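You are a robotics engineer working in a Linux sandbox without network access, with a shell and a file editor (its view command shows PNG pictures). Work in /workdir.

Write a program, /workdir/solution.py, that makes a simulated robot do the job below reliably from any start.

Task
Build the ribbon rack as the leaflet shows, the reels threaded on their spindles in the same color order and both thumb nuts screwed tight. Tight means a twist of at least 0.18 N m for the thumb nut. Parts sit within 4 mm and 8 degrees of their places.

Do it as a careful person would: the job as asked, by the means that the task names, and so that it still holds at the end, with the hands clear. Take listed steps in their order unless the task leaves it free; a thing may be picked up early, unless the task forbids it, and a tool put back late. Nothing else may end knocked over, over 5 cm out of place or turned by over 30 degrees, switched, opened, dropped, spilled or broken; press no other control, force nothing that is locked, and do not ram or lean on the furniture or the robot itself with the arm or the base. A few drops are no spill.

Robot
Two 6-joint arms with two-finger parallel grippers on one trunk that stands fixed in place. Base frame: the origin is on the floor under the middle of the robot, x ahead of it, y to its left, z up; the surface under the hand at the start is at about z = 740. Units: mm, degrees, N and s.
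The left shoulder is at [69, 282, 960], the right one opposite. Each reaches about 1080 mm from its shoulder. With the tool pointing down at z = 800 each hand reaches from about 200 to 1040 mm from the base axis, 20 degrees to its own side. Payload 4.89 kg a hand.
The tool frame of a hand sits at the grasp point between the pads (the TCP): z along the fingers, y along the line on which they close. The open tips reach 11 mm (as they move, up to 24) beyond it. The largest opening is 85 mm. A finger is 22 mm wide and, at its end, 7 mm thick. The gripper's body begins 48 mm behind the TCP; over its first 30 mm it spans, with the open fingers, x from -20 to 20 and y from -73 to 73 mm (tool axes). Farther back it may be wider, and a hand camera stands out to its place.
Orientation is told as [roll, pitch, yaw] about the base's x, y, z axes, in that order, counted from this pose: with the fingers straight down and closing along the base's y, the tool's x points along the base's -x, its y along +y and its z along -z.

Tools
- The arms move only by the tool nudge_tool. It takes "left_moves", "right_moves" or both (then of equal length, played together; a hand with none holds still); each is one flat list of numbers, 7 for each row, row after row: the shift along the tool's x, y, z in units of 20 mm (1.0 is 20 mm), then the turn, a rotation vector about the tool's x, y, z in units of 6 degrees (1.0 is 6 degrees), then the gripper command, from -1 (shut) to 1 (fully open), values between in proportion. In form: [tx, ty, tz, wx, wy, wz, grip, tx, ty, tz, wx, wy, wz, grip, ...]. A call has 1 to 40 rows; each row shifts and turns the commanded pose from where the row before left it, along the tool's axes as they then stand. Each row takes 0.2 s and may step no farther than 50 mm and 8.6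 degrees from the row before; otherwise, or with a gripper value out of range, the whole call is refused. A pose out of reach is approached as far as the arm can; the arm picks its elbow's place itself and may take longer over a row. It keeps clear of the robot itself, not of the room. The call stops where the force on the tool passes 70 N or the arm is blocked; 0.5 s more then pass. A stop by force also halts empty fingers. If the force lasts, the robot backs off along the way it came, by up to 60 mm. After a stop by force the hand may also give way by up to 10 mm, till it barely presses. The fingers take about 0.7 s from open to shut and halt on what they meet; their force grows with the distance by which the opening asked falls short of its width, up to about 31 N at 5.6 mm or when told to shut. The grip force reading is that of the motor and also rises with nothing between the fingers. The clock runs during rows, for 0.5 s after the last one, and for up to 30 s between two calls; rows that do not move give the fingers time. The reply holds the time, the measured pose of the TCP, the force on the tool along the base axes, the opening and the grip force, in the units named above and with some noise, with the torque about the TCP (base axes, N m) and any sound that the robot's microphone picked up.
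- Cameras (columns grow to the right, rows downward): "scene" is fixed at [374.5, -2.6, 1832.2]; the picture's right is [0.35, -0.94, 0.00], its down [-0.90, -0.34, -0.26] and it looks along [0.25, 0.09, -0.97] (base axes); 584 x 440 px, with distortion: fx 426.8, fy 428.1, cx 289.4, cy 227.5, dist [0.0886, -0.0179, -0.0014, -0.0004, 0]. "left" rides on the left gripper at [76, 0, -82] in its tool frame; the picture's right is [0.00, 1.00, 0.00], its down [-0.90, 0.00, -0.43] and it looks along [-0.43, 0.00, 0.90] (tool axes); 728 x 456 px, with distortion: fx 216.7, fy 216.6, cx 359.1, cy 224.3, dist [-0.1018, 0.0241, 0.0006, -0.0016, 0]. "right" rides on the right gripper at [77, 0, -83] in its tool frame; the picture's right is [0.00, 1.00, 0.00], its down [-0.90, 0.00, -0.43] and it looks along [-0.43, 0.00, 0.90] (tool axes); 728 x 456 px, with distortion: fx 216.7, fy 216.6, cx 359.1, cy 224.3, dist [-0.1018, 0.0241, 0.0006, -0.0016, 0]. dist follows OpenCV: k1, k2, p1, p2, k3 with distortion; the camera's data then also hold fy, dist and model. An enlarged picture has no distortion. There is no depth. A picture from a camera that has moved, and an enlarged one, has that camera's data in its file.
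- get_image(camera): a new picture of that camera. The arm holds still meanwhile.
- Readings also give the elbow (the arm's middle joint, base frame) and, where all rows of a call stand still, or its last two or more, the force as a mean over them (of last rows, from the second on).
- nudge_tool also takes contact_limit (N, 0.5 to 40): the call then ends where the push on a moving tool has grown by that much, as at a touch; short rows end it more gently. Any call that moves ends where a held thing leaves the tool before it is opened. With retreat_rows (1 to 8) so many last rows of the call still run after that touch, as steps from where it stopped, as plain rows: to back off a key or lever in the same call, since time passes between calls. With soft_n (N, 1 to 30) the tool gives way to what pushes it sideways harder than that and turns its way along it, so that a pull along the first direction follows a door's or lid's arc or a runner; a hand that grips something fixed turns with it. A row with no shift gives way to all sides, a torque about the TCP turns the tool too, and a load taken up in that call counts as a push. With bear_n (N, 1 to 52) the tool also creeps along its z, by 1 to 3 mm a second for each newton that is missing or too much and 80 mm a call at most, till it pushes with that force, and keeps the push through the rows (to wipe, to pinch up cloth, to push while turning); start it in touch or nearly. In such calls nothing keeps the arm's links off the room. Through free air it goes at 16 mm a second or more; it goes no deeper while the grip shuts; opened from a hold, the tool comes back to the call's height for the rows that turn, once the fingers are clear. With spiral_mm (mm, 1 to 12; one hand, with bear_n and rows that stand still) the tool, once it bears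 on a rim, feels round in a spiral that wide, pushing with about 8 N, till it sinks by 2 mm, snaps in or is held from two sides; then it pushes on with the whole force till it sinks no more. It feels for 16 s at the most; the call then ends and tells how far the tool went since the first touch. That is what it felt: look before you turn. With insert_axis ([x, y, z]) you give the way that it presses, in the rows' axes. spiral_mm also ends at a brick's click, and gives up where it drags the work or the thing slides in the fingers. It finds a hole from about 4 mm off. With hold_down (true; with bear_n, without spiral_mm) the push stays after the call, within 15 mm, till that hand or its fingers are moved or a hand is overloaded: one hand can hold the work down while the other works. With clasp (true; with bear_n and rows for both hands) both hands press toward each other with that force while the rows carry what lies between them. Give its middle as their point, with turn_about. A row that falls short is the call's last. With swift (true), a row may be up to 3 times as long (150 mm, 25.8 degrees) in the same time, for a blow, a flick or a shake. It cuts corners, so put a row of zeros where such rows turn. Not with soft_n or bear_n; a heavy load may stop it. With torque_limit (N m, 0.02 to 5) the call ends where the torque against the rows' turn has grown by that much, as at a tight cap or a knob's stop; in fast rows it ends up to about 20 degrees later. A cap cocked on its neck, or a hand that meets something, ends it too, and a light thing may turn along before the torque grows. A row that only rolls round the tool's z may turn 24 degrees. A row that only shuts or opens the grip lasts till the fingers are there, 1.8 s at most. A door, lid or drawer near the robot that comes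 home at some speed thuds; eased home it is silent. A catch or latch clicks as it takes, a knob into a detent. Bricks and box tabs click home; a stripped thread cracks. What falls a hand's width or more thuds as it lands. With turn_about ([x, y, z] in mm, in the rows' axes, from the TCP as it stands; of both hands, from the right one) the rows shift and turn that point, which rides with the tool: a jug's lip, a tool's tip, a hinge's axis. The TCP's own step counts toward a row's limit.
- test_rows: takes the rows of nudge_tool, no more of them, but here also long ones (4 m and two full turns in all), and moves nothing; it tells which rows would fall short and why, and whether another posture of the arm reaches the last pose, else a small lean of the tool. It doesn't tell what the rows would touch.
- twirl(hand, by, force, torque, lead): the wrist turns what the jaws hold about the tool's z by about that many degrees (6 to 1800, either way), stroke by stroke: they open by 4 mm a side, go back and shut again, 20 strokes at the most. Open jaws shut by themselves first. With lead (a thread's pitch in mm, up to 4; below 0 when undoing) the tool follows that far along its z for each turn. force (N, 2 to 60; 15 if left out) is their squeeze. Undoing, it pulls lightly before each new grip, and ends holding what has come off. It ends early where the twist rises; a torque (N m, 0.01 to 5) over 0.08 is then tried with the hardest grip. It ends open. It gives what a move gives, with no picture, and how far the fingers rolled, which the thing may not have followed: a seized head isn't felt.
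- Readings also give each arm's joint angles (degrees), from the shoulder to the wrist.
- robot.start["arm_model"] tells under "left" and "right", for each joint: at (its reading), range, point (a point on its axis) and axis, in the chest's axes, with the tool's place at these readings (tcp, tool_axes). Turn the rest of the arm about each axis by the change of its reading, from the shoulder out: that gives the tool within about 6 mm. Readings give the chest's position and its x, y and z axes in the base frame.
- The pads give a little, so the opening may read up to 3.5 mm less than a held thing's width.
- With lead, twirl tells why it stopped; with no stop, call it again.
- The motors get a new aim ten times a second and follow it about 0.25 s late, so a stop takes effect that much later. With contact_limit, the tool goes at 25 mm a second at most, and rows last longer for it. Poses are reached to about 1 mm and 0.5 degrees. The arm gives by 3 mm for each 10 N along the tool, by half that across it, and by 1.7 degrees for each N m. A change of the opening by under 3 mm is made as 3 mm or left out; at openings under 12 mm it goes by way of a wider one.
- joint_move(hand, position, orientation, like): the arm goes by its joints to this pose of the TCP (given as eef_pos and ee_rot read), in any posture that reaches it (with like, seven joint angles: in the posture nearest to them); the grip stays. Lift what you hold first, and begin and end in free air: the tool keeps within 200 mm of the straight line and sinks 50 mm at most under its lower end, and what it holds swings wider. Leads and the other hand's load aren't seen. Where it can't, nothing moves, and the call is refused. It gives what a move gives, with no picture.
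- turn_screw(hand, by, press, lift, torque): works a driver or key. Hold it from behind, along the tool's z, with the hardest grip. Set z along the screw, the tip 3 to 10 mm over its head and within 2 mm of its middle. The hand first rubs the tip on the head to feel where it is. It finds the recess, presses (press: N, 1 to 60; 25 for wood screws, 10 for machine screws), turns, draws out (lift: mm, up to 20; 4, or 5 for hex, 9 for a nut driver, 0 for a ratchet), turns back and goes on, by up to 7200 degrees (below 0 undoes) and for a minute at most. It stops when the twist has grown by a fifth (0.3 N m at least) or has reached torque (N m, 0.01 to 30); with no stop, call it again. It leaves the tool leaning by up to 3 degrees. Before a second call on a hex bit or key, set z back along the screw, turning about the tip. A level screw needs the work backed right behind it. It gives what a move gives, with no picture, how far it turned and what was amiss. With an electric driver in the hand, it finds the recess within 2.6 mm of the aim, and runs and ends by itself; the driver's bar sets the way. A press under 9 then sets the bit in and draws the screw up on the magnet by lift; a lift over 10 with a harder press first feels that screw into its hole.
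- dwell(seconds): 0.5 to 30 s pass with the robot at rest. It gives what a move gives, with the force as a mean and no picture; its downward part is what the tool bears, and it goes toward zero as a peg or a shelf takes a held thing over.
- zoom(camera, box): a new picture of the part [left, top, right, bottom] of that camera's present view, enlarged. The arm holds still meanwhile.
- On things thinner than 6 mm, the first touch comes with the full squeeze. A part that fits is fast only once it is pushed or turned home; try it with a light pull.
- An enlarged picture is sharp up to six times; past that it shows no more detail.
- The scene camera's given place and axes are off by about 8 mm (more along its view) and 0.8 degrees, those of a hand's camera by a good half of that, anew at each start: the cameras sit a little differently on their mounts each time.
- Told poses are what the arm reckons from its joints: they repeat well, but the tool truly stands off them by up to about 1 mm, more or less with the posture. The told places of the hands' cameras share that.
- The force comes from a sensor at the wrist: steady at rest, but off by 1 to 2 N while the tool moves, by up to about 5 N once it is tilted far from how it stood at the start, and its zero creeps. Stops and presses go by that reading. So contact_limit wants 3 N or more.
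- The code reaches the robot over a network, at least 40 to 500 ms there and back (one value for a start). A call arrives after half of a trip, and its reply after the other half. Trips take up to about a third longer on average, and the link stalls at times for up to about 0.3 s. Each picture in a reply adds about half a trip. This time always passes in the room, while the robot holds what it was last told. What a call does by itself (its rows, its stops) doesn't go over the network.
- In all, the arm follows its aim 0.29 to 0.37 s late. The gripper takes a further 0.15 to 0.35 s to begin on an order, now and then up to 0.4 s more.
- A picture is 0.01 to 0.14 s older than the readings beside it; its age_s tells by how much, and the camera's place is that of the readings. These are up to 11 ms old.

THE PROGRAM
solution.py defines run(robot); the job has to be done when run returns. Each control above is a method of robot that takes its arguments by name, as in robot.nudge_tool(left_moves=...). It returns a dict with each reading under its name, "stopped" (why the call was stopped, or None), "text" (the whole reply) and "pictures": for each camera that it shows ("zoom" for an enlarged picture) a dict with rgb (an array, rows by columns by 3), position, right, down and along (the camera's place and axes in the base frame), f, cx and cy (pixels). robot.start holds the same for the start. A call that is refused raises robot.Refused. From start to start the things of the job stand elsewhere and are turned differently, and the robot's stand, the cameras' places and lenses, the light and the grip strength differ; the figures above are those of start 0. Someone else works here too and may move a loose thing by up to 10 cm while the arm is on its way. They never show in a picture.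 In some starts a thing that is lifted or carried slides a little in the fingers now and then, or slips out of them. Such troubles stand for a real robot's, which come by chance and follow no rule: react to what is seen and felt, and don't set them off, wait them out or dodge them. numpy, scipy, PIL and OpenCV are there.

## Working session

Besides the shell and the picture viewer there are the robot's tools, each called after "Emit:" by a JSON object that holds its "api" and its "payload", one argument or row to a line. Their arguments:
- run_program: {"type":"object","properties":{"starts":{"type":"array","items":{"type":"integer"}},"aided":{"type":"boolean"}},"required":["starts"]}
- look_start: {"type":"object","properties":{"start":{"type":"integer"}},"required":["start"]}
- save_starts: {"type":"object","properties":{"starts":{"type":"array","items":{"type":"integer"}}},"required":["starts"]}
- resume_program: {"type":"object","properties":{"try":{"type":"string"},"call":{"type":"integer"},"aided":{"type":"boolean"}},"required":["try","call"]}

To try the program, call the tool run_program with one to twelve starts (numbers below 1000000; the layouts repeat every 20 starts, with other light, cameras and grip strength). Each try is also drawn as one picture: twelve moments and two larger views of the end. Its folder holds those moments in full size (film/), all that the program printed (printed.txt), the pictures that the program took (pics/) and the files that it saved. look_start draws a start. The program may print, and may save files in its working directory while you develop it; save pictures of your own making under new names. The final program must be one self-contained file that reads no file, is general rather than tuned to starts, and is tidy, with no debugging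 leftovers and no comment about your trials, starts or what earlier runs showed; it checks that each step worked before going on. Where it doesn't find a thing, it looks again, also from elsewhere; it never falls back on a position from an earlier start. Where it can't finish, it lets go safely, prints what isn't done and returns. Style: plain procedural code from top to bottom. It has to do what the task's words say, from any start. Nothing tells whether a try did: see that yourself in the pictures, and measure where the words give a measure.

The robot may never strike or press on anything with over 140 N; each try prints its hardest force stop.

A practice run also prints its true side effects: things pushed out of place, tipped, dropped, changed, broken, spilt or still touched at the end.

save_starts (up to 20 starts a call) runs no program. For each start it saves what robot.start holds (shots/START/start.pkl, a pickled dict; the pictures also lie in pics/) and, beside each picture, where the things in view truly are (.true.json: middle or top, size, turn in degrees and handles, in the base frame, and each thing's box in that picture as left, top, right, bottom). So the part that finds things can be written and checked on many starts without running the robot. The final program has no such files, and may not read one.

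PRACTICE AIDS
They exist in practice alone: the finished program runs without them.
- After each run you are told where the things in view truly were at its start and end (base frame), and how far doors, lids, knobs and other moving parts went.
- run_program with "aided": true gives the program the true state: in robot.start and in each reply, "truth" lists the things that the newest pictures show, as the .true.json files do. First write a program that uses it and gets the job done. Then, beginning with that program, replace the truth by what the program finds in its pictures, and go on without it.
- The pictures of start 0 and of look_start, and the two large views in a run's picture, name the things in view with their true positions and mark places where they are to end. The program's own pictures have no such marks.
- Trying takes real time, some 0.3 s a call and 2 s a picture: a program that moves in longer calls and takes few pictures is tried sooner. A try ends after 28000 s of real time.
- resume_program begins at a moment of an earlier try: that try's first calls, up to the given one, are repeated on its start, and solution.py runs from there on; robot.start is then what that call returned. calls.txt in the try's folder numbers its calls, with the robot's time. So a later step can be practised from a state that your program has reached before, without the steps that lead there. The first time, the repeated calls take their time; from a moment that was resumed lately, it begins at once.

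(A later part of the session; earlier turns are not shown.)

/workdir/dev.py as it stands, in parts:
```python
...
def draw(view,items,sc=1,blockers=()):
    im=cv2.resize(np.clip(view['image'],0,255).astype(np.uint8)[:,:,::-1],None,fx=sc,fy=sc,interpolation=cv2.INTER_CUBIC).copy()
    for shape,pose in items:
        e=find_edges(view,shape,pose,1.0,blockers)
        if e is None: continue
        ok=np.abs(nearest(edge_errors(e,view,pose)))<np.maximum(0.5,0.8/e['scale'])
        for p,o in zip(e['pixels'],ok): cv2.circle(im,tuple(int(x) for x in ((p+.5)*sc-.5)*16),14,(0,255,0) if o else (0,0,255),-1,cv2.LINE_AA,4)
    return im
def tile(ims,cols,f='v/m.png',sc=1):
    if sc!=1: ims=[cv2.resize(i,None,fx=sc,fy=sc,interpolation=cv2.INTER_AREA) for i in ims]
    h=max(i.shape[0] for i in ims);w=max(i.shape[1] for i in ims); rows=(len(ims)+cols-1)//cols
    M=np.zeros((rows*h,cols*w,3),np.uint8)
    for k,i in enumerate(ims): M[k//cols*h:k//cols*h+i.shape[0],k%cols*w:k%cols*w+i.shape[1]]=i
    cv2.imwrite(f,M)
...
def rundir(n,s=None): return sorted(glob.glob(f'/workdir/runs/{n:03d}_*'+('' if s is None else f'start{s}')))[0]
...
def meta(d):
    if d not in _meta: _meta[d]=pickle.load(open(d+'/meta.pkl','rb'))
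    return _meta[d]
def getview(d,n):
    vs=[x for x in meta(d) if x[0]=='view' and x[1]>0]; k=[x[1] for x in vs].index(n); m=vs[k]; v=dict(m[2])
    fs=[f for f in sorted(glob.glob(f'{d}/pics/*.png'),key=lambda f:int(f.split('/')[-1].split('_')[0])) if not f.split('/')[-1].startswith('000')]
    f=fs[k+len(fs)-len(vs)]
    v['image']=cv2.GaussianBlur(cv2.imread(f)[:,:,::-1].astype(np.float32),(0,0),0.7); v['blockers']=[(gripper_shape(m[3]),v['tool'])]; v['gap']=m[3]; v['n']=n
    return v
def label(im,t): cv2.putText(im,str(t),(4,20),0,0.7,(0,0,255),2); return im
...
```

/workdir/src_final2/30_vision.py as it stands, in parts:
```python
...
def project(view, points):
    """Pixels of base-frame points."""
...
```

```bash
cd /workdir && cat src/70_steps.py
```

```text
# ---------------------------------------------------------------- the leaflet's steps

def grips_for(hand, kind, roll, places, yaws):
    """Grips (cost, pose) on a part that let the hand bring it to its place, the upright ones at the least cost."""
    pitches = (0,) if kind == "nut" and not roll else (0, -8, 8, -16, 16, -24, 24)
    grips = [(abs(pitch) / 3, grip_pose(kind, roll, yaw, pitch, end))
             for yaw in yaws for pitch in pitches for end in ((1, -1) if roll else (1,))]
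    return [(cost, grip) for cost, grip in grips if roll or gets_to(hand, places, grip)]


def passing_place(giver, grips):
    """A pose of the giver's part at which the other hand can take it, and that hand's grip."""
    taker, part, options = OTHER[giver], world["held"][giver], []
    for ahead, yaw, (cost, grip) in product((-120, -190), range(0, 360, 15), grips):
        pose = frame(world["base"][:3, 3] + (ahead, 0, 185), (0, 0, yaw)) @ spin(x=-part["roll"] / 2)
        tools = {giver: pose @ inverse(part["grip"]), taker: pose @ grip}
        if all(reachable(hand, tool) and SIGN[hand] * tool[1, 2] < -0.45 for hand, tool in tools.items()):
            cost += sum(wrist_roll(hand, tool) / 60 + 4 * SIGN[hand] * tool[1, 2] - 3 * min(tool[2, 0], 0)
                        for hand, tool in tools.items())
            options.append((cost - ahead / 100, pose, grip))
    for _, pose, grip in sorted(options, key=lambda option: option[0])[:40]:
        if (can_follow(giver, *route(giver, pose @ inverse(part["grip"]), world["mat"] + 160))
                and can_follow(taker, *route(taker, pose @ grip @ shift(z=-95), world["mat"] + 200), pose @ grip)):
            return pose, grip
    raise Setback(f"the {part['kind']} cannot be passed to the {taker} hand")


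def hand_over(giver, places):
    """Passes a part that is held by its flank or its underside to the other hand, which grips it by its top."""
    taker, part = OTHER[giver], world["held"][giver]
    kind = part["kind"]
    yaws = (90, 270) if kind == "nut" else (0, 180)
    if SIGN[giver] * world["aim"][giver][1, 3] < 150:
        park(giver)
    park(taker)
    pose, grip = passing_place(giver, grips_for(taker, kind, 0, places, yaws) or grips_for(taker, kind, 0, [], yaws))
    carry(giver, pose)
    world["opening"][taker] = GRIPS[kind][0][1] + 8
    travel(taker, pose @ grip @ shift(z=-85), world["mat"] + 200, step=30)
    goal = line_up(giver, pose, 4, both=True) @ grip
    world["way out"][taker] = goal @ shift(z=-75)
    move(taker, goal @ shift(z=-60), step=15)
    if feel(taker, goal, 6) > 3:
        raise Setback(f"the {taker} hand does not get round the {kind}")
    grasp(taker, part, 0, grip)
    del world["way out"][taker]
    let_go(giver, 90)
    park(giver)
    return taker


def handiest(point, place):
    """The hand on the point's side, unless it has to stretch farther to bring a thing from there to the place."""
    poses = [hand_pose(spot + (0, 0, 60)) for spot in (point, place[:3, 3])]
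    return min(HANDS, key=lambda hand: max(700, *(stretch(hand, pose) for pose in poses)) - SIGN[hand] * point[1] / 20)


def fetch(kind, place):
    """Has a hand hold such a part by its top, in a way that lets it reach the place. Returns the hand."""
    places = [world["base"] @ place @ turn for turn in ways_of(kind)]
    hand = next((hand for hand in HANDS if world["held"][hand]), None)
    if not hand:
        hand, thing = locate(kind, None, lambda point: handiest(point, places[0]))
        if thing["pose"][2, 1] < -0.7:
            thing["pose"] = thing["pose"] @ spin(z=180)
        roll = max(GRIPS[kind], key=lambda roll: (thing["pose"] @ spin(x=roll))[2, 2])
        yaws = range(0, 360, 15) if kind == "nut" else (0, 180)
        pick(hand, thing, grips_for(hand, kind, roll, places, yaws) or grips_for(hand, kind, roll, [], yaws), roll)
    if world["held"][hand]["roll"]:
        return hand_over(hand, places)
    if kind == "hoop" or world["held"][hand]["setbacks"]:
        gauge(hand)
    return hand


def sight_part(hand, kind, place, spread, reels, blockers):
    """Looks from two sides at a part that should be at this place in the rack. Returns it as a thing."""
    pose = world["base"] @ place
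    part = {"kind": kind, "reels": reels, "views": [], "spread": np.array(spread)}
    hull = np.vstack([apply(where, hull_points(shape)) for shape, where in pieces(kind, pose, reels)])
    outward = np.sign(place[1, 3]) if abs(place[1, 3]) > 20 else 0
    for pitch, across in ((5, 50 * outward), (-20, -25 * outward)):
        point = pose[:3, 3] + across * world["base"][:3, 1]
        look = viewpoint(hand, point, 175, yaw_of(world["base"]), pitch, 0 if world["held"][hand] else 8)
        travel(hand, look, world["mat"] + 145, step=30)
        part["views"].append(close_up(hand, hull, 8))
    fits = [(doubt, fit_held(part["views"], part, shift(z=rise * spread[2]) @ pose, loose * part["spread"], 3 * loose,
                             blockers + held_parts(hand)))
            for rise, loose, doubt in ((0, 1, 0), (2.7, 1, 0.04), (0, 2.5, 0.08))]
    _, (share, poses, reels, _) = max(fits, key=lambda trial: trial[1][0] - trial[0])
    return dict(part, pose=poses[0], reels=reels, score=share, misfit=None)


def remeasure(hand, side, kind):
    """The pose in the base's frame that a side has now, as the side itself or its stud shows it."""
    _, place, _ = world["built"][f"{side} side"]
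    blockers = [(shape, pose) for shape, pose in rack_parts() if shape is not SHAPES["side"]]
    part = sight_part(hand, kind, place, (1, 0.6, 0.2, 0.5, 0.1, 0.4), {}, blockers)
    if part["score"] < 0.45:
        raise Setback(f"the {side} side is not seen in its place")
    return inverse(world["base"]) @ part["pose"]


def sits(part, place):
    """Whether a part is at this place in the rack, well within what the task allows."""
    seat = world["base"] @ place
    return (np.linalg.norm(middle_of(part) - middle_of(dict(part, pose=seat))) < 3.2
            and np.linalg.norm(turn_of(inverse(seat) @ part["pose"])) < 6)


def sign_off(hand, name, kind, place, reels, least=0.6):
    """Checks that a part just put in sits in its place, and notes it as built; if not, takes it up again."""
    part = sight_part(hand, kind, place, (1.2, 0.8, 1.5, 1.5, 1.2, 0.7), reels, rack_parts())
    # An outline that is found well below the place is that of the part underneath.
    if part["score"] < least or (part["pose"] - world["base"] @ place)[2, 3] < -3:
        world["things"].append(dict(part, views=[], score=1.0))
        raise Setback(f"the {name} is not seen in its place")
    if not sits(part, place):
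        find_base(hand)
    if not sits(part, place):
        pick(hand, part, grips_for(hand, kind, 0, [], (0, 180)))
        raise Setback(f"the {name} does not sit in its place")
    world["built"][name] = (kind, place, part["reels"])


def landed(name):
    """Whether a part that left the fingers over its place sits there, though that try failed."""
    hand, *part = world["offered"].pop(name, [None])
    if not hand or world["held"][hand]:
        return False
    find_base(hand)
    sign_off(hand, name, *part, least=0.76)
    return True


def fit_bar(name, kind, place, hover):
    """Puts a side, a keeper strip or the hoop in its place."""
    if landed(name):
        return
    hand = fetch(kind, place)
    world["offered"][name] = (hand, kind, place, {})
    find_base(hand)
    if kind == "side":
        measure_held(hand)
    if kind == "keeper":
        place = remeasure(hand, name.split()[0], "side") @ KEEPER_PLACE
    seat = facing(hand, world["base"] @ place, EITHER_WAY)
    carry(hand, shift(z=hover + 12) @ seat)
    insert(hand, seat, hover)
    let_go(hand, 60)
    sign_off(hand, name, kind, place, {})


def fit_side(side):
    fit_bar(f"{side} side", "side", SIDE_PLACES[side], 22)


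def fit_keeper(side):
    fit_bar(f"{side} keeper", "keeper", SIDE_PLACES[side] @ KEEPER_PLACE, 23)


def fit_hoop():
    fit_bar("hoop", "hoop", HOOP_PLACE, 27)


def threading_place(grip):
    """Where to hold the spindle for a reel in this grip, and the right hand's pose to look at it from."""
    pitch = np.degrees(np.arcsin(-inverse(grip)[0, 2]))
    for yaw in (60, 80, 100, 45):
        station = frame(world["base"][:3, 3] + (-110, 50, 173 - 4 * pitch), (0, 0, yaw))
        poses = [station @ OUTWARD @ shift(*spot) @ inverse(grip)
                 for spot in ((50 - 1.5 * pitch, -85, 155), (0, 0, 135), (0, 0, 40))]
        if can_follow("right", *poses):
            return station, poses[0]
    raise Setback("the right hand cannot bring the reel to the spindle")


def hold_out(end, grip):
    """Holds this end (1 or -1) of the spindle out to the right hand, and measures it with both cameras.

    Returns the frame in its middle whose z runs out along that end, and the right hand's pose."""
    station, lookout = threading_place(grip)
    level = station @ spin(z=0 if end < 0 else 180)
    travel("right", lookout, world["mat"] + 130, step=35)
    return line_up("left", level, 3, both=True) @ inverse(level) @ station @ OUTWARD, lookout


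def push_reel_on(tip, goal):
    """Pushes the reel in the right hand over the spindle's tip and along it; it may leave the fingers on the way."""
    try:
        if feel("right", tip, 6, 2) or feel("right", goal, 7, 4) > 1.5:
            raise Setback("the reel does not go onto the spindle")
    except Setback:
        if world["held"]["right"]:
            raise


def thread_reel(colour, end, x):
    """Threads a reel onto this end of the spindle in the left hand, to so far from the spindle's middle."""
    spindle = world["held"]["left"]
    if not world["held"]["right"]:
        _, thing = locate("reel", colour, lambda point: "right")
        pick("right", thing, [((15 - pitch) / 8, grip_pose("reel", 0, yaw, pitch))
                              for yaw in range(0, 360, 15) for pitch in (15, 7, 0, -10)])
    reel = world["held"]["right"]
    axis, lookout = hold_out(end, reel["grip"])
    move("right", axis @ shift(z=125) @ inverse(reel["grip"]), step=20)
    now = measure_held("right")
    if reel["misfit"] and min(reel["misfit"], key=reel["misfit"].get) != colour:
        move("right", lookout, step=25)
        put_down("right")
        raise Setback(f"the reel in the hand is not {colour}")
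    bias = world["aim"]["right"] @ reel["grip"] @ inverse(now)
    clear, near, *goals = [bias @ axis @ shift(z=z) @ inverse(reel["grip"]) for z in (125, 113, 95, x + 11)]
    world["way out"]["right"] = clear
    move("right", near, step=10)
    push_reel_on(*goals)
    world["held"]["right"] = None
    spindle["reels"][colour] = end * x
    set_opening("right", 72)
    move("right", clear, lookout, step=25)
    del world["way out"]["right"]
    measure_held("left", both=True)
    move("right", hand_pose(lookout[:3, 3] + (0, -60, 0)))
    if spindle["seen"][colour] < 0.6:
        del spindle["reels"][colour]
        raise Setback(f"the {colour} reel did not stay on the spindle")


def push_home(colours, end):
    """Pushes the two reels on this end of the spindle up to its collar, with the right hand's fingertips."""
    tips = shift(z=3) @ hand_pose((0, 0, 0), 0, 15) @ shift(z=-tip_depth(32))
    world["opening"]["right"] = 32
    axis, lookout = hold_out(end, inverse(tips))
    clear, near, beyond = [axis @ shift(z=z) @ tips for z in (110, 82, 48)]
    move("right", clear, near, step=20)
    world["way out"]["right"] = clear
    if feel("right", beyond, 4, 1.6) > 13:
        raise Setback("the reels do not go up to the collar")
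    world["held"]["left"]["reels"].update(zip(colours, (25 * end, 47 * end)))
    move("right", clear, lookout, step=25)
    del world["way out"]["right"]
    move("right", hand_pose(lookout[:3, 3] + (0, -60, 0)))


def fit_spindle(row):
    """Takes a spindle by its collar in the left hand, threads its four reels and lays it in the sides' slots."""
    name = f"{row} spindle"
    left_outer, left_inner, right_inner, right_outer = COLOUR_ORDER[row]
    if landed(name):
        return
    if not world["held"]["left"]:
        _, thing = locate("spindle", None, lambda point: "left")
        pick("left", thing, [(0, grip_pose("spindle", 0, yaw, 0)) for yaw in (0, 180)])
        carry("left", facing("left", frame(world["base"][:3, 3] + (-110, 250, 113)), EITHER_WAY))
    for end, colours in ((1, (left_inner, left_outer)), (-1, (right_inner, right_outer))):
        for colour, x in zip(colours, (32, 54)):
            if colour not in threaded():
                thread_reel(colour, end, x)
        if not world["held"]["right"]:
            push_home(colours, end)
    spindle = world["held"]["left"]
    world["offered"][name] = ("left", "spindle", SPINDLE_PLACES[row], spindle["reels"])
    find_base("left", 90)
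    place = world["base"] @ SPINDLE_PLACES[row]
    seat = next((place @ spin(x=lean) for lean in range(0, -40, -4)
                 if gets_to("left", [shift(z=12) @ place @ spin(x=lean)], inverse(spindle["grip"]))), place)
    carry("left", shift(z=62) @ seat)
    insert("left", seat, 54, (0.7, 0.9, 2.5))
    let_go("left", 70)
    sign_off("left", name, "spindle", SPINDLE_PLACES[row], spindle["reels"])


def roll_nut(hand, centre, roll):
    """Turns the held nut about its centre, bearing lightly on it, till the wrist has this roll."""
    turn = roll - arm_state(hand, world["aim"][hand])[3]
    yaws = 8 * np.sign(turn) * np.arange(abs(turn) // 8 + 1)
    play(hand, [about(centre, (0, 0, yaw)) @ world["aim"][hand] for yaw in yaws], bear_n=3)


def start_nut(side):
    """Sets a thumb nut on the side's stud, turns it back till it sinks onto it, and on till its thread has taken."""
    hand = fetch("nut", SIDE_PLACES[side] @ NUT_PLACE)
    find_base(hand)
    place = frame((remeasure(hand, side, "stud") @ NUT_PLACE)[:3, 3])
    seat = facing(hand, world["base"] @ place, ANY_WAY)
    carry(hand, shift(z=26) @ seat)
    world["started"][side] = (hand, place)
    pose = line_up(hand, shift(z=15) @ seat, (0.7, 0.7, 1.5))
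    start = read_pose(hand)
    lower(hand, pose, shift(z=6) @ seat, 4)
    centre = (pose + read_pose(hand) - start)[:3, 3]
    roll_nut(hand, centre, 135)
    # A nut that has caught the thread would lift the side: arm and camera must agree before it is taken up again.
    if (pose + read_pose(hand) - start - seat)[2, 3] > 8.5 and (measure_held(hand) - seat)[2, 3] > 8.5:
        raise Setback("the nut does not sink onto the stud")
    world["held"][hand] = None
    roll_nut(hand, centre, -135)
    set_opening(hand, 35)


def sight_nut(side):
    """Looks at the side's stud. Returns how far over its seat the nut on it is, or infinity if there is none."""
    hand, place = world["started"][side]
    find_base(hand)
    nut = sight_part(hand, "nut", place, (1.5, 1.5, 1.2, 1.5, 1.5, 0), {}, rack_parts())
    if nut["score"] < 0.72:
        return np.inf
    x, y, height = (inverse(world["base"]) @ nut["pose"] - place)[:3, 3]
    world["started"][side] = (hand, shift(x, y) @ place)
    return height


def fit_nut(side):
    """Screws a thumb nut down on the side's keeper strip, till the wrist feels it tight."""
    if side not in world["started"] or any(world["held"].values()) or np.isinf(sight_nut(side)):
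        start_nut(side)
    hand, place = world["started"][side]
    spot = apply(world["base"] @ place @ grip_pose("nut", 0, 0, 0), (0, 0, -2))
    if np.linalg.norm(world["aim"][hand][:3, 3] - spot) > 15:
        around = hand_pose(spot, arm_state(hand, hand_pose(spot))[0])
        world["opening"][hand] = 38
        travel(hand, shift(z=25) @ around, world["mat"] + 145)
        feel(hand, around, 6)
    for _ in range(5):
        aim = world["aim"][hand]
        move(hand, hand_pose((*aim[:2, 3], spot[2]), yaw_of(aim @ spin(y=180))))
        report = command("twirl", hand=hand, by=1800, torque=TIGHTENING, lead=1.0)["text"]
        world["aim"][hand], world["opening"][hand] = read_pose(hand), max(read_gap(hand), 38)
        if "stopped" in report:
            break
    set_opening(hand, world["opening"][hand])
    move(hand, shift(z=45) @ world["aim"][hand], step=15)
    if sight_nut(side) > 3 or "torque asked for" not in report:
        raise Setback(f"the {side} nut is not tight")
    world["built"][f"{side} nut"] = ("nut", place, {})


def prepare():
    """Finds the base, calibrates both cameras on it and surveys the table."""
    base = spot_base()
    world["fence"] = base[1, 3] - ELBOW_ROOM
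    for hand in ("right", "left"):
        park(OTHER[hand])
        world["base"] = base = calibrate(hand, base)
        world["mat"] = base[2, 3] - 22
        colour = colour_at(take_picture(hand), base, np.vstack([circle(r, -22)[8:29] for r in (125, 137, 150)]))
        world["mat colour"][hand] = np.log(colour + 5)
        for spot in FIRST_SPOTS[hand]:
            survey(hand, spot, STANCES, as_delivered=True)
```

```bash
cd /workdir && cat src/dbg.py sm.sh; ls runs | tail -12; grep -h VIEW runs/065_*/printed.txt
```

```text
# ======== debug wrappers (development only)
import pickle, sys, time, traceback
np.set_printoptions(precision=2,suppress=True,linewidth=200)
LOG=open('log.txt','w'); META=[]; NC=[0]; T0=time.time()
def log(*a):
    print(f"[{NC[0]} {world.get('reading',{}).get('t',0):.0f}s]",*a,file=LOG); LOG.flush()
def P6(T): return np.r_[T[:3,3],turn_of(T)]
_command=command
def command(name,**k):
    NC[0]+=1
    if NC[0]>LIMIT or NS[0]>MAXSET: raise RuntimeError('dev limit')
    r=_command(name,**k)
    if name not in('zoom','get_image','dwell'):
        extra=[l for l in r['text'].split('\n') if not l.startswith(('t:','left_','right_','chest','left joints','right joints'))]
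        h=k.get('hand') or ('left' if 'left_moves' in k else 'right')
        opts={a:b for a,b in k.items() if not a.endswith('_moves')}
        if (extra or r.get('stopped') or opts) and h+'_eef_pos' in r: log('  call',name,h,opts,r[h+'_eef_pos'],'F',r[h+'_ft_force'],'M',r[h+'_moment'],'gap',r[h+'_finger_gap'],'|',' / '.join(extra).replace('the force on the tool changed by as much as was asked','touch').replace('; the commanded pose is now the measured one','')[:400])
    return r
_make_view=make_view
def make_view(hand,picture):
    v=_make_view(hand,picture); v['n']=NC[0]
    META.append(('view',NC[0],{k:x for k,x in v.items() if k not in('image','blockers')},read_gap(hand)))
    return v
_fit=fit
def fit(views,shape,pose,*a,**k):
    P,s=_fit(views,shape,pose,*a,**k)
    name=[n for n,x in SHAPES.items() if x is shape]
    META.append(('fit',[v['n'] for v in views],name[0] if name else shape,pose,P,s,a))
    return P,s
_run=run
def run(robot):
    try: _run(robot)
    except Exception:
        log(traceback.format_exc()); print(traceback.format_exc()[-100:])
    finally:
        log('real time',time.time()-T0); checkpoint('end')
        pickle.dump(META,open('meta.pkl','wb'))
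        pickle.dump(slim(world),open('world.pkl','wb'))
LIMIT=1200; MAXSET=12; NS=[0]; RESUME=None; STOP=None; SKIP=(); CK=[-1]
_begin=begin
def begin(robot):
    if RESUME: world['robot']=robot
    else: _begin(robot)
def slim(x):
    if isinstance(x,dict): return {k:(v[:,:,:0] if k=='image' else slim(v)) for k,v in x.items() if k not in('robot','pictures')}
    if isinstance(x,list): return [slim(v) for v in x]
    return x
def checkpoint(name):
    w=slim(world); w['NC']=NC[0]; w['things']=[dict(t,views=[]) for t in w['things']]
    pickle.dump(w,open(f'ck{name}.pkl','wb'))
_persist=persist
def persist(step,*a):
    CK[0]+=1; k=CK[0]
    if step.__name__ in('back_off','clear_away'): return _persist(step,*a)
    if RESUME and k==0:
        w=pickle.load(open(f'/workdir/{RESUME[0]}/ck{RESUME[1]}.pkl','rb')); NC[0]=w.pop('NC'); world.update(w)
        for t in world['things']: t.setdefault('views',[]); t.setdefault('reels',{})
        for n,(a,b,c) in world['built'].items():
            if a=='side': b[2,3]=54
        world.setdefault('fence',world['base'][1,3]-ELBOW_ROOM); world.setdefault('offered',{}); world.update(blocked=[],tried=[],fallen=[])
        if len(RESUME)>2:
            world['reading']=world['robot'].start; world['aim']={h:read_pose(h) for h in HANDS}; world['opening']={h:85. for h in HANDS}; NC[0]=RESUME[2]
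            for k_,x,y in RESUME[3:]: world['things'].append({'kind':k_,'pose':frame((x,y,760)),'views':[],'score':1.0,'reels':{},'misfit':None})
    if (RESUME and k<RESUME[1]) or k in SKIP or (STOP and k>=STOP): return None
    log('=== step',k,step.__name__,a); checkpoint(k)
    return _persist(step,*a)
_Setback=Setback
class Setback(_Setback):
    def __init__(s,m,weight=1): log('SETBACK',m); NS[0]+=1+7*('was found' in m); super().__init__(m,weight)
def wrap(name,fmt):
    f=globals()[name]
    def g(*a,**k):
        r=f(*a,**k); log(name,*fmt(r,*a)); return r
    g.__name__=name; globals()[name]=g
_lag=lag
def lag(hand):
    r=_lag(hand)
    if r>2.5 and world.get('lagn')!=NC[0]: world['lagn']=NC[0]; log('LAG',hand,round(r,1),P6(world['aim'][hand]@spin(y=180)),P6(read_pose(hand)@spin(y=180)))
    return r
_fit_held=fit_held
def fit_held(views,part,pose,*a):
    r=_fit_held(views,part,pose,*a)
    META.append(('fit',[v['n'] for v in views],part['kind'],pose,r[1][0],r[0],a[:2],r[2]))
    return r
def lastshare(): return round(float([m for m in META if m[0]=='fit'][-1][5]),2)
def th(t): return f"{t['kind']}{'/'+min(t['misfit'],key=t['misfit'].get) if t.get('misfit') else ''}@{t['pose'][0,3]:.0f},{t['pose'][1,3]:.0f},{t['pose'][2,3]:.0f} t{np.degrees(np.arccos(min(1,t['pose'][2,2]))):.0f} {t['score']:.2f}"
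wrap('calibrate',lambda r,h,b:(h,P6(world['correction'][h]),P6(r)))
wrap('prepare',lambda r:([th(t) for t in world['things']]))
wrap('examine',lambda r,h,t:(h,th(t),'->',r and (th(r),round(float(r['share']),2),*terr(t['kind'],r['pose']),*[round(float(x),2) for x in sorted((r['misfit'] or {}).values())[:2]])))
wrap('survey',lambda r,h,s,k,*a:(h,s,[th(t) for t in world['things'] if t['kind'] in k] if len(k)==1 else ''))
wrap('passing_place',lambda r,*a:(P6(r[0]),P6(r[1]))); wrap('choose_grip',lambda r,h,t,g,o:(len(g),r[0] is not None and P6(r[0]@spin(y=180)),'room',round(r[1],1))); wrap('landed',lambda r,n:(n,r)); wrap('lay_flat',lambda r,h,t:(h,)); wrap('feel_round',lambda r,*a:(round(r,1),)); wrap('hand_over',lambda r,*a:(r,)); wrap('put_down',lambda r,h:(h,))
wrap('pick',lambda r,h,t,*a:(h,th(t),P6(t['pose']),'gap',read_gap(h),'share',lastshare()))
wrap('measure_held',lambda r,h,*a:(h,world['held'][h]['kind'],P6(spin(y=180)@inverse(read_pose(h))@r),lastshare(),*terr(world['held'][h]['kind'],r),*[f"{c[:3]}{x:.1f}" for c,x in world['held'][h]['seen'].items()]))
wrap('line_up',lambda r,h,t,*a:(h,'err',r[:3,3]-t[:3,3],turn_of(r@inverse(t))))
wrap('lower',lambda r,*a:('high',round(r,2)))
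wrap('find_base',lambda r,*a:(P6(world['base']),lastshare()))
wrap('sight_part',lambda r,h,k,pl,*a:(k,P6(inverse(pl)@inverse(world['base'])@r['pose']),round(float(r['score']),2),*terr(k,r['pose']),*[f'{x:.1f}' for x in r['reels'].values()]))

TRUTH={}; NAMES={'base':'rack base','side':'slotted side','spindle':'spindle','reel':'ribbon reel','keeper':'keeper strip','nut':'thumb nut','hoop':'guide hoop'}
MID={'base':(0,0,-11),'side':(0,0,-26.5),'spindle':(0,0,0),'reel':(0,0,-11),'keeper':(0,0,-7.75),'nut':(0,0,-7),'hoop':(0,0,-23.5)}
_command2=command
def command(name,**k):
    r=_command2(name,**k)
    if r.get('truth') is not None and r.get('pictures'): TRUTH['now']=r['truth']; META.append(('truth',NC[0],r['truth']))
    return r
def terr(kind,pose):
    t=TRUTH.get('now') or []
    if kind=='stud': return ()
    if isinstance(t,dict): t=t.get('things') or [x for v in t.values() for x in (v['things'] if isinstance(v,dict) else v)]
    c=[apply(pose,MID[kind])-x['centre'] for x in t if x['name']==NAMES[kind]]
    return ('TE',str(min(c,key=np.linalg.norm).round(1))) if c else ()

DROP={}; DR={}; SEED=0
_play=play; _rows_for=rows_for
def rows_for(hand,poses):
    r=_rows_for(hand,poses)
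    if DR.pop('now',None):
        x=r[hand+'_moves']; g=min(1,(read_gap(hand)+14)/42.5-1)
        for k in range(max(0,len(poses)-3),len(poses)): x[7*k+6]=g
    return r
def play(hand,poses,**o):
    part=world['held'][hand]
    if DROP and part and not o and len(poses)>3 and part['kind'] in DROP:
        rng=DR.setdefault('rng',np.random.default_rng(int(abs(world['base'][0,3])*1000)+SEED))
        p,lo,hi=DROP[part['kind']]; key=(part['kind'],CK[0],len(threaded()) if part['kind']=='reel' else 0)
        if key not in DR: DR[key]=rng.integers(lo,hi) if rng.random()<p else 1e9
        k=DR[key]; DR[key]-=len(poses)
        if k<len(poses):
            DR[key]=1e9; k=int(min(max(k,0)+4,40)); DR['now']=1; log('FORCED DROP',part['kind'],list(part['reels']))
            gap,part['gap']=part['gap'],0; _play(hand,poses[:k]); part['gap']=gap
            log('  dropped at',read_pose(hand)[:3,3]-world['base'][:3,3]); _play(hand,[world['aim'][hand]]); _play(hand,[world['aim'][hand]]*3)
    return _play(hand,poses,**o)
_feel=feel
def feel(hand,goal,limit,step=4.0):
    r=_feel(hand,goal,limit,step)
    if step==1.6: log('PUSH short',round(r,1),'F',world['reading']['left_ft_force'])
    return r
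def reel_truth():
    t=TRUTH.get('now') or []
    if isinstance(t,dict): t=t.get('things') or [x for v in t.values() for x in (v['things'] if isinstance(v,dict) else v)]
    sp=[np.array(x['centre']) for x in t if x['name']=='spindle' and x['centre'][2]>830]
    return sorted(round(float(np.linalg.norm((np.array(x['centre'])-sp[0])[:2])),1) for x in t if sp and x['name']=='ribbon reel' and x['centre'][2]>830)
wrap('line_up',lambda r,h,*a:('true reels',reel_truth()) if world['held'][h]['kind']=='spindle' else ())

NUTOFF=None; NO={}
_remeasure=remeasure
def remeasure(hand,side,kind):
    r=_remeasure(hand,side,kind)
    if kind=='stud' and NUTOFF and side not in NO:
        rng=np.random.default_rng(int(abs(world['base'][0,3])*1000)); a=rng.uniform(0,6.28); m=rng.uniform(*NUTOFF); NO[side]=1
        log('FORCED OFFSET',round(m,1),round(np.degrees(a))); r=shift(m*np.cos(a),m*np.sin(a))@r
    return r
#!/bin/bash
# sm.sh n: short summary of the last n runs
for d in $(ls -d /workdir/runs/* | tail -${1:-1}); do echo "## $d $(grep -c 'LAG' $d/log.txt) lags $(grep 'real time' $d/log.txt)"; python3 /workdir/sm.py $d; done
063_start457
063_start458
063_start459
064_start455
065_start202
065_start203
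065_start204
065_start206
065_start211
065_start215
065_start218
065_start219
```

```bash
cd /workdir && grep -h VIEW runs/065_*/log.txt; cat > /tmp/a.py <<'E'
exec(open('dev.py').read())
ims=[]
for s in (215,219,204,202):
    d=rundir(65,s)
    ns=[x[1] for x in meta(d) if x[0]=='view' and x[1]>0][-3:]
    for n in ns: ims.append(label(draw(getview(d,n),[]),(s,n)))
tile(ims,3,sc=0.8)
E
python3 /tmp/a.py
```

```text
[15 43s] VIEW 15 [735.19 -50.04 769.81   0.     0.     0.15]
[17 46s] VIEW 17 [735.19 -50.04 769.81   0.     0.     0.15]
[19 50s] VIEW 19 [735.19 -50.04 769.81   0.     0.     0.15]
[15 42s] VIEW 15 [784.87 -99.9  768.84   0.     0.    -0.17]
[17 45s] VIEW 17 [784.87 -99.9  768.84   0.     0.    -0.17]
[19 48s] VIEW 19 [784.87 -99.9  768.84   0.     0.    -0.17]
[15 45s] VIEW 15 [ 585.7  -100.35  769.17    0.      0.     -0.49]
[17 48s] VIEW 17 [ 585.7  -100.35  769.17    0.      0.     -0.49]
[19 52s] VIEW 19 [ 585.7  -100.35  769.17    0.      0.     -0.49]
[15 44s] VIEW 15 [635.48   0.3  769.66   0.     0.    -0.2 ]
[17 47s] VIEW 17 [635.48   0.3  769.66   0.     0.    -0.2 ]
[19 51s] VIEW 19 [635.48   0.3  769.66   0.     0.    -0.2 ]
[15 40s] VIEW 15 [735.41  -0.44 770.06   0.     0.     0.29]
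[17 42s] VIEW 17 [735.41  -0.44 770.06   0.     0.     0.29]
[19 46s] VIEW 19 [735.41  -0.44 770.06   0.     0.     0.29]
[15 41s] VIEW 15 [684.93  49.5  769.54   0.     0.    -0.07]
[17 44s] VIEW 17 [684.93  49.5  769.54   0.     0.    -0.07]
[19 48s] VIEW 19 [684.93  49.5  769.54   0.     0.    -0.07]
[15 41s] VIEW 15 [585.22  50.42 769.82   0.     0.    -0.39]
[17 43s] VIEW 17 [585.22  50.42 769.82   0.     0.    -0.39]
[19 47s] VIEW 19 [585.22  50.42 769.82   0.     0.    -0.39]
[15 46s] VIEW 15 [584.34 -49.57 769.14   0.     0.     0.06]
[17 49s] VIEW 17 [584.34 -49.57 769.14   0.     0.     0.06]
[19 53s] VIEW 19 [584.34 -49.57 769.14   0.     0.     0.06]
```

View /workdir/v/m.png

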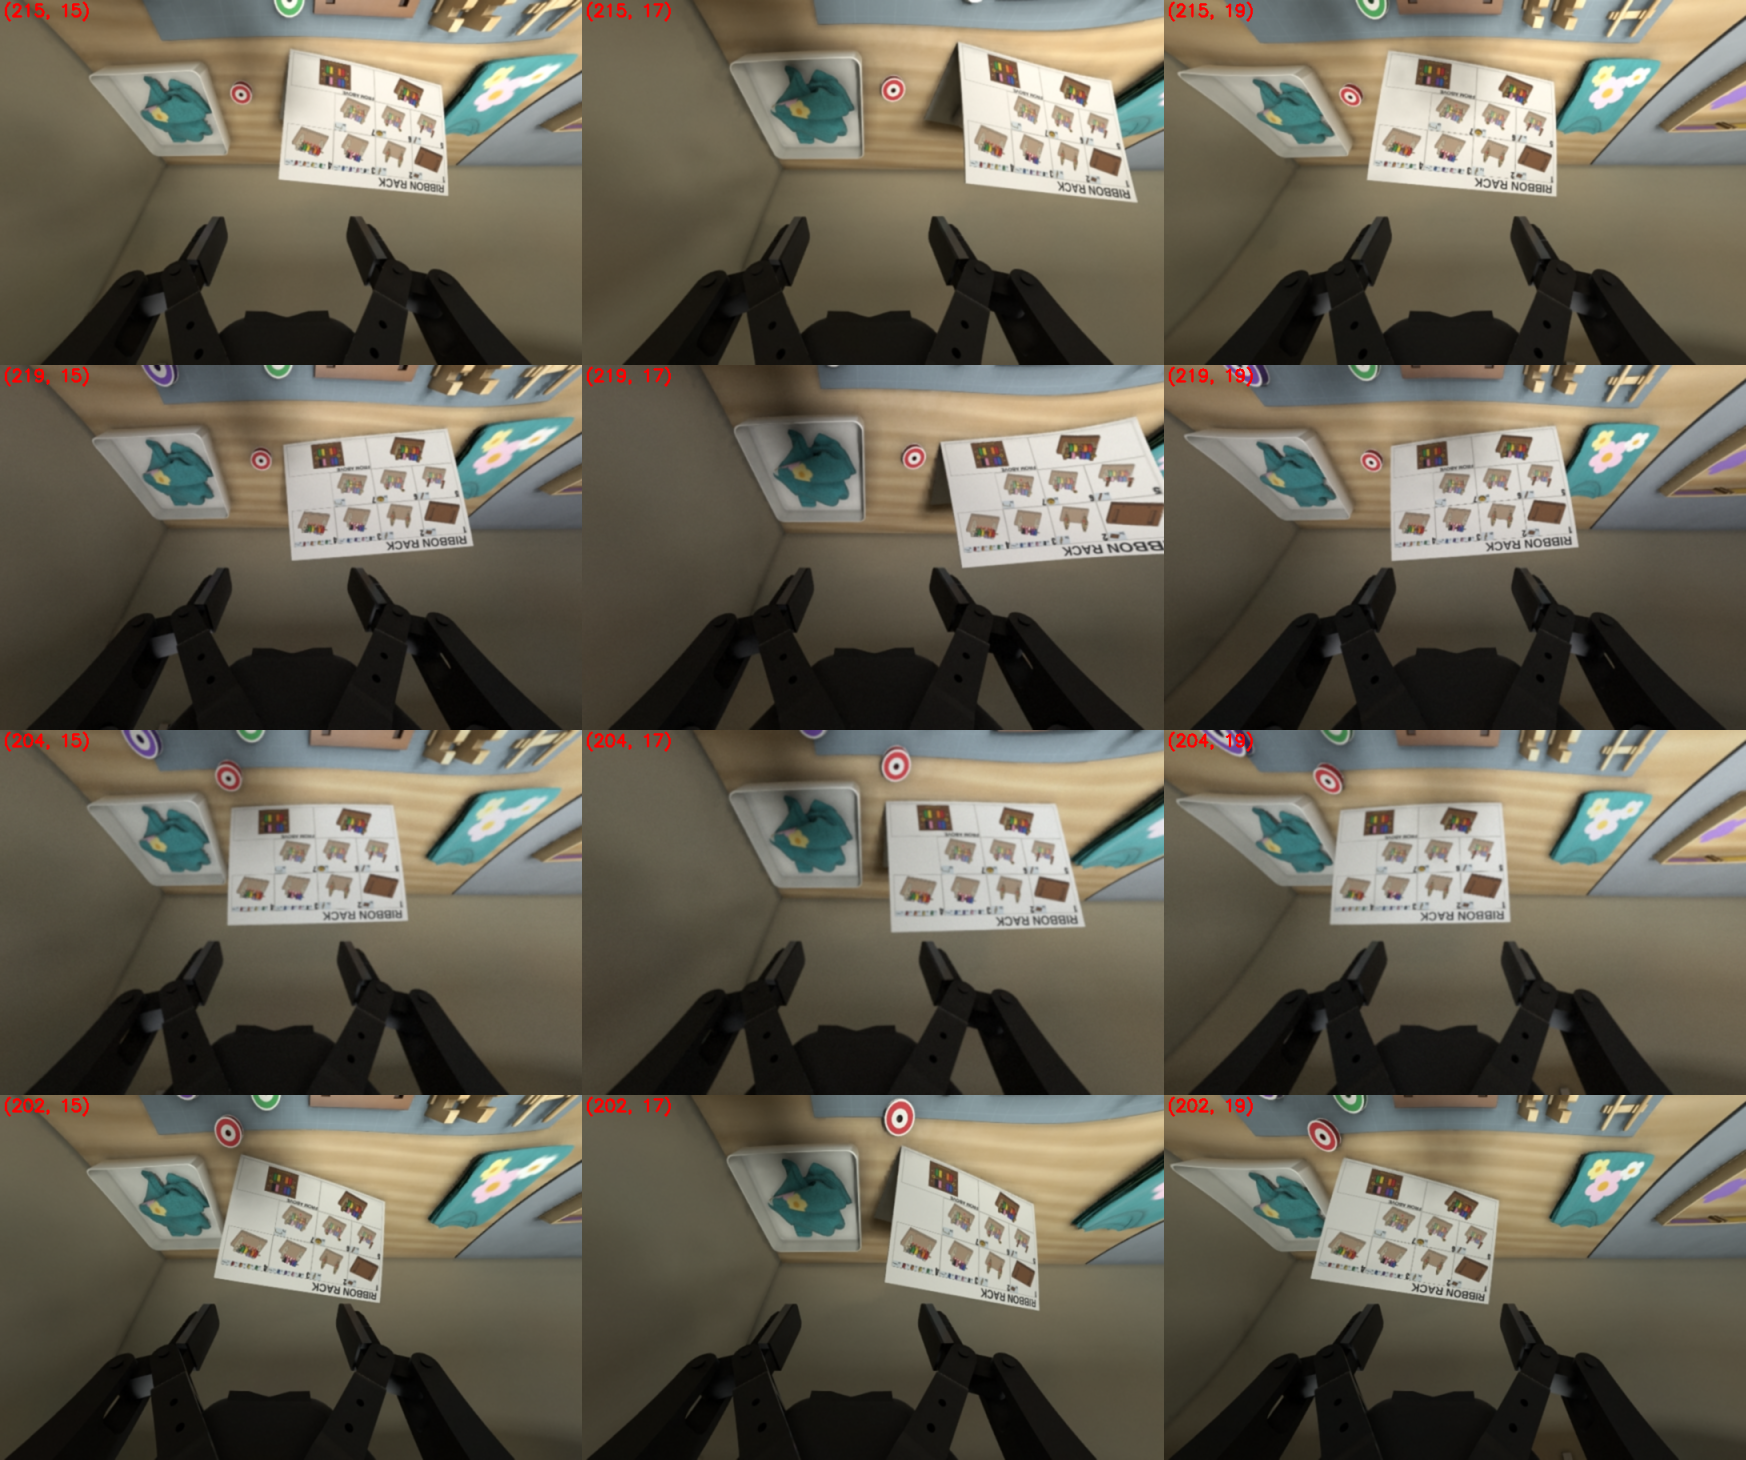

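```bash
cd /workdir && cat > /tmp/a.py <<'E'
exec(open('dev.py').read())
d=rundir(65,215)
V=[getview(d,n) for n in (15,17,19)]
def corners(v):
    im=v['image']; m=((im.min(2)>165)&(im.max(2)-im.min(2)<25)).astype(np.uint8)
    n,lab,st,c=cv2.connectedComponentsWithStats(m); k=1+np.argmax(st[1:,4])
    cs,_=cv2.findContours((lab==k).astype(np.uint8),cv2.RETR_EXTERNAL,cv2.CHAIN_APPROX_NONE)
    h=cv2.convexHull(cs[0]); p=cv2.approxPolyDP(h,12,True)[:,0]
    return p
for v in V: print(corners(v).tolist())
tile([cv2.resize(draw(v,[])[30:280,80:420],None,fx=3,fy=3,interpolation=cv2.INTER_CUBIC) for v in V[:2]],2)
E
python3 /tmp/a.py
```

```text
[[363, 64], [549, 108], [559, 242], [349, 223]]
[[471, 54], [658, 102], [693, 252], [480, 228]]
[[281, 65], [484, 103], [489, 243], [255, 224]]
```

View /workdir/v/m.png

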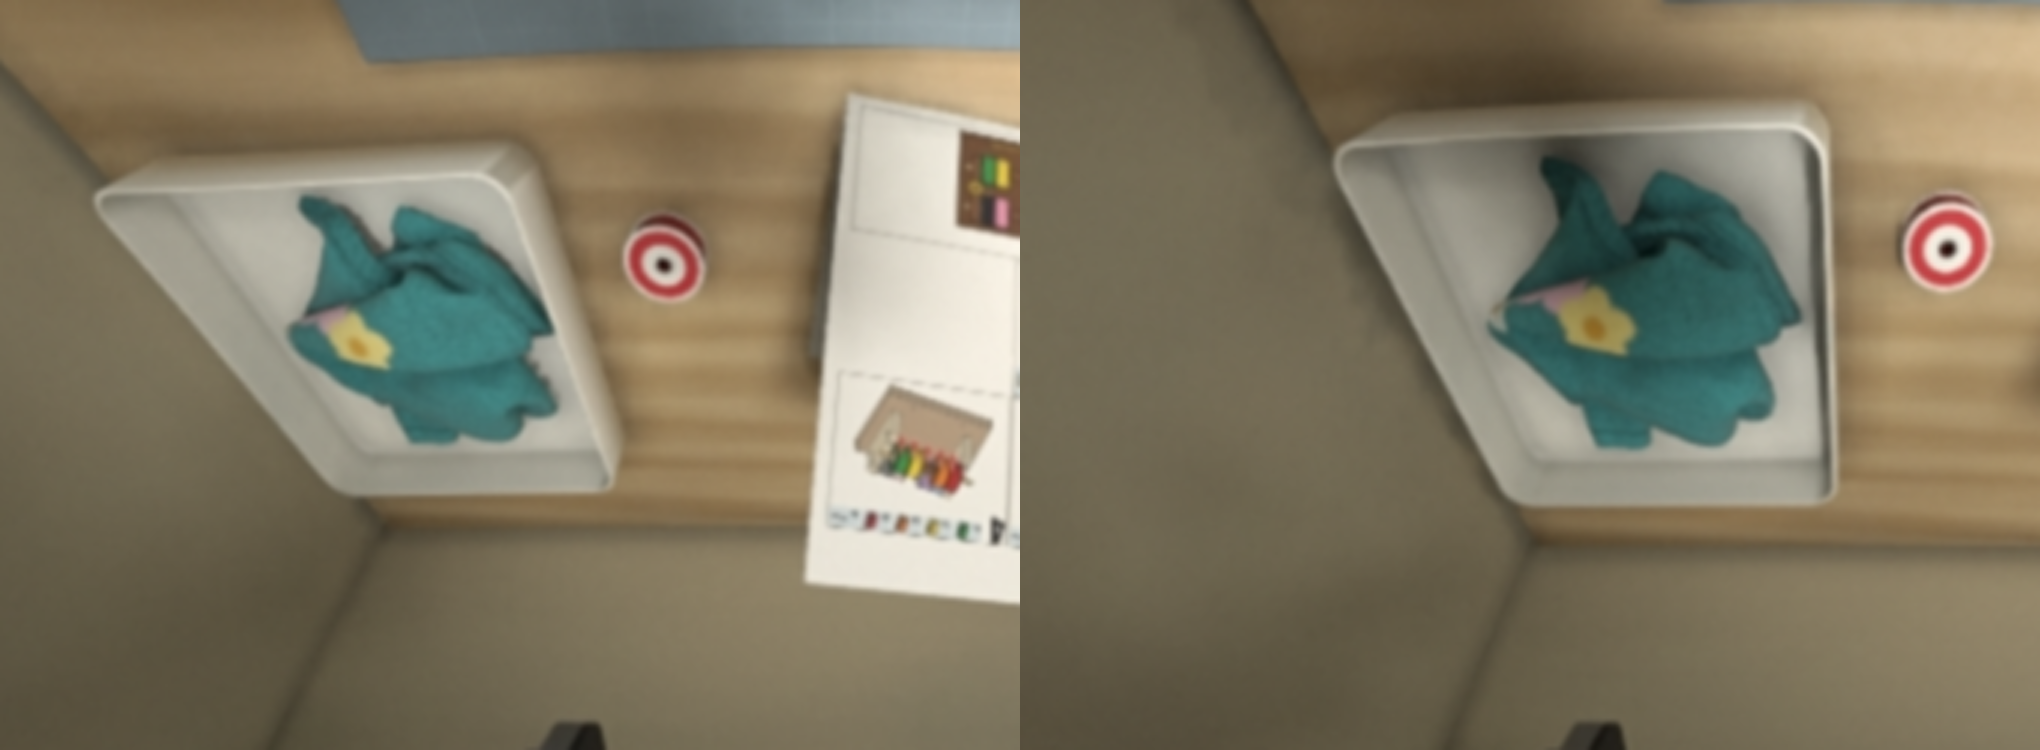

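```bash
cd /workdir && cat > /tmp/a.py <<'E'
exec(open('dev.py').read())
d=rundir(65,215)
V=[getview(d,n) for n in (15,17,19)]
base=np.array([585.22,50.42,769.82])
def tri(px,V=V):
    r=least_squares(lambda p:np.ravel([project(v,p[None])[0]-x for v,x in zip(V,px)]),base+(300,0,50)); return r.x-base+(0,0,22),np.abs(r.fun).max()
C=[[[363, 64], [549, 108], [559, 242], [349, 223]],[[471, 54], [658, 102], [693, 252], [480, 228]],[[281, 65], [484, 103], [489, 243], [255, 224]]]
P=[]
for k in range(4): p,e=tri([c[k] for c in C]); P.append(p); print(p,e)
P=np.array(P); print(np.linalg.norm(P-np.roll(P,1,0),axis=1))
def t(a,b): return [(80+a[0]/3,30+a[1]/3),(80+(b[0]-1020)/3,30+b[1]/3)]
for a,b in (((85,193),(1328,148)),((510,173),(1822,124)),((615,490),(1837,503)),((342,492),(1512,503)),((664,265),(1947,248))): print(tri(t(a,b)))
print([ (x['name'],x['centre'],x.get('size')) for x in [m for m in meta(d) if m[0]=='truth'][-1][2]] if 0 else [m for m in meta(d) if m[0]=='truth'][-1][2])
E
python3 /tmp/a.py | cut -c1-1500; for s in 215 219 204 202; do ls runs/065_start$s | head -20 | tr '\n' ' '; echo; done
```

```text
[ 256.99 -142.29    2.15] 0.6411748523444771
[324.21 262.85   1.42] 0.5318335135270189
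[468.44 243.37 255.04] 1.280346814712317
[ 402.58 -166.33  256.22] 0.3397489555314621
[293.82 410.68 292.41 414.96]
(array([ 275.95, -610.49,   53.48]), np.float64(0.21728548202843))
(array([ 279.36, -347.72,   39.78]), np.float64(0.717464870996821))
(array([ 536.77, -346.07,   58.08]), np.float64(0.20359968774141635))
(array([ 548.86, -620.59,   42.41]), np.float64(0.09914515357033338))
(array([ 355.51, -272.56,   13.74]), np.float64(0.057673724961901485))
[{'name': 'rack base', 'centre': [685.0, 50.0, 759.0], 'size': [196.0, 175.0, 22.0], 'yaw': -90.0, 'tilt': 0, 'foot_top_z': [748.0, 770.0]}, {'name': 'slotted side', 'centre': [725.0, 205.0, 793.0], 'size': [16.0, 116.0, 91.0], 'yaw': -90.0, 'tilt': 0, 'foot_top_z': [748.0, 839.0]}, {'name': 'keeper strip', 'centre': [586.0, 252.0, 756.0], 'size': [16.0, 116.0, 16.0], 'yaw': -21.0, 'tilt': 0, 'foot_top_z': [748.0, 764.0]}, {'name': 'slotted side', 'centre': [725.0, 265.0, 793.0], 'size': [16.0, 116.0, 91.0], 'yaw': -90.0, 'tilt': 0, 'foot_top_z': [748.0, 839.0]}, {'name': 'keeper strip', 'centre': [518.0, 458.0, 756.0], 'size': [16.0, 116.0, 16.0], 'yaw': 35.0, 'tilt': 0, 'foot_top_z': [748.0, 764.0]}, {'name': 'spindle', 'centre': [715.0, 386.0, 765.0], 'size': [18.0, 18.0, 172.0], 'yaw': 90.0, 'tilt': 90, 'foot_top_z': [754.0, 776.0]}, {'name': 'ribbon reel', 'centre': [941.0, -221.0, 751.0], 'size': [57.0, 57.0, 22.0], 'yaw': 129.0, 'tilt': 0, 'foot_top_z': [740.0, 762.0]}, {'name': 'ribbon reel', 'centre': [519.0, -117.0, 759.0], 'size': [57.0, 57.0, 22.0], 'yaw': 50.0, 'tilt': 0, 'foot_top_z': [748.0, 770.0]}, {'name': 'ribbon reel', 'centre': [645.0, -256.0, 759.0], 'size': [57.0, 57.0, 22.0], 'yaw': -2.0, 'tilt': 0, 'foot_top_z': [748.0, 770.0]}, {'name': 'ribbon reel', 'centre': [750.0, -95.0, 759.0], 'size':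 [57.0, 57.0, 22.0], 'yaw': -76.0, 'tilt': 0, 'foot_top_z': [748.0, 770.0]}, {'name': 'spindle', 'centre': [715.0, 436.0, 765.0], 'size': [18.0, 18.0, 172.0], 'ya
calls.txt ck0.pkl ckend.pkl film film.png log.txt meta.pkl pics printed.txt solution.py world.pkl 
calls.txt ck0.pkl ckend.pkl film film.png log.txt meta.pkl pics printed.txt solution.py world.pkl 
calls.txt ck0.pkl ckend.pkl film film.png log.txt meta.pkl pics printed.txt solution.py world.pkl 
calls.txt ck0.pkl ckend.pkl film film.png log.txt meta.pkl pics printed.txt solution.py world.pkl 
```

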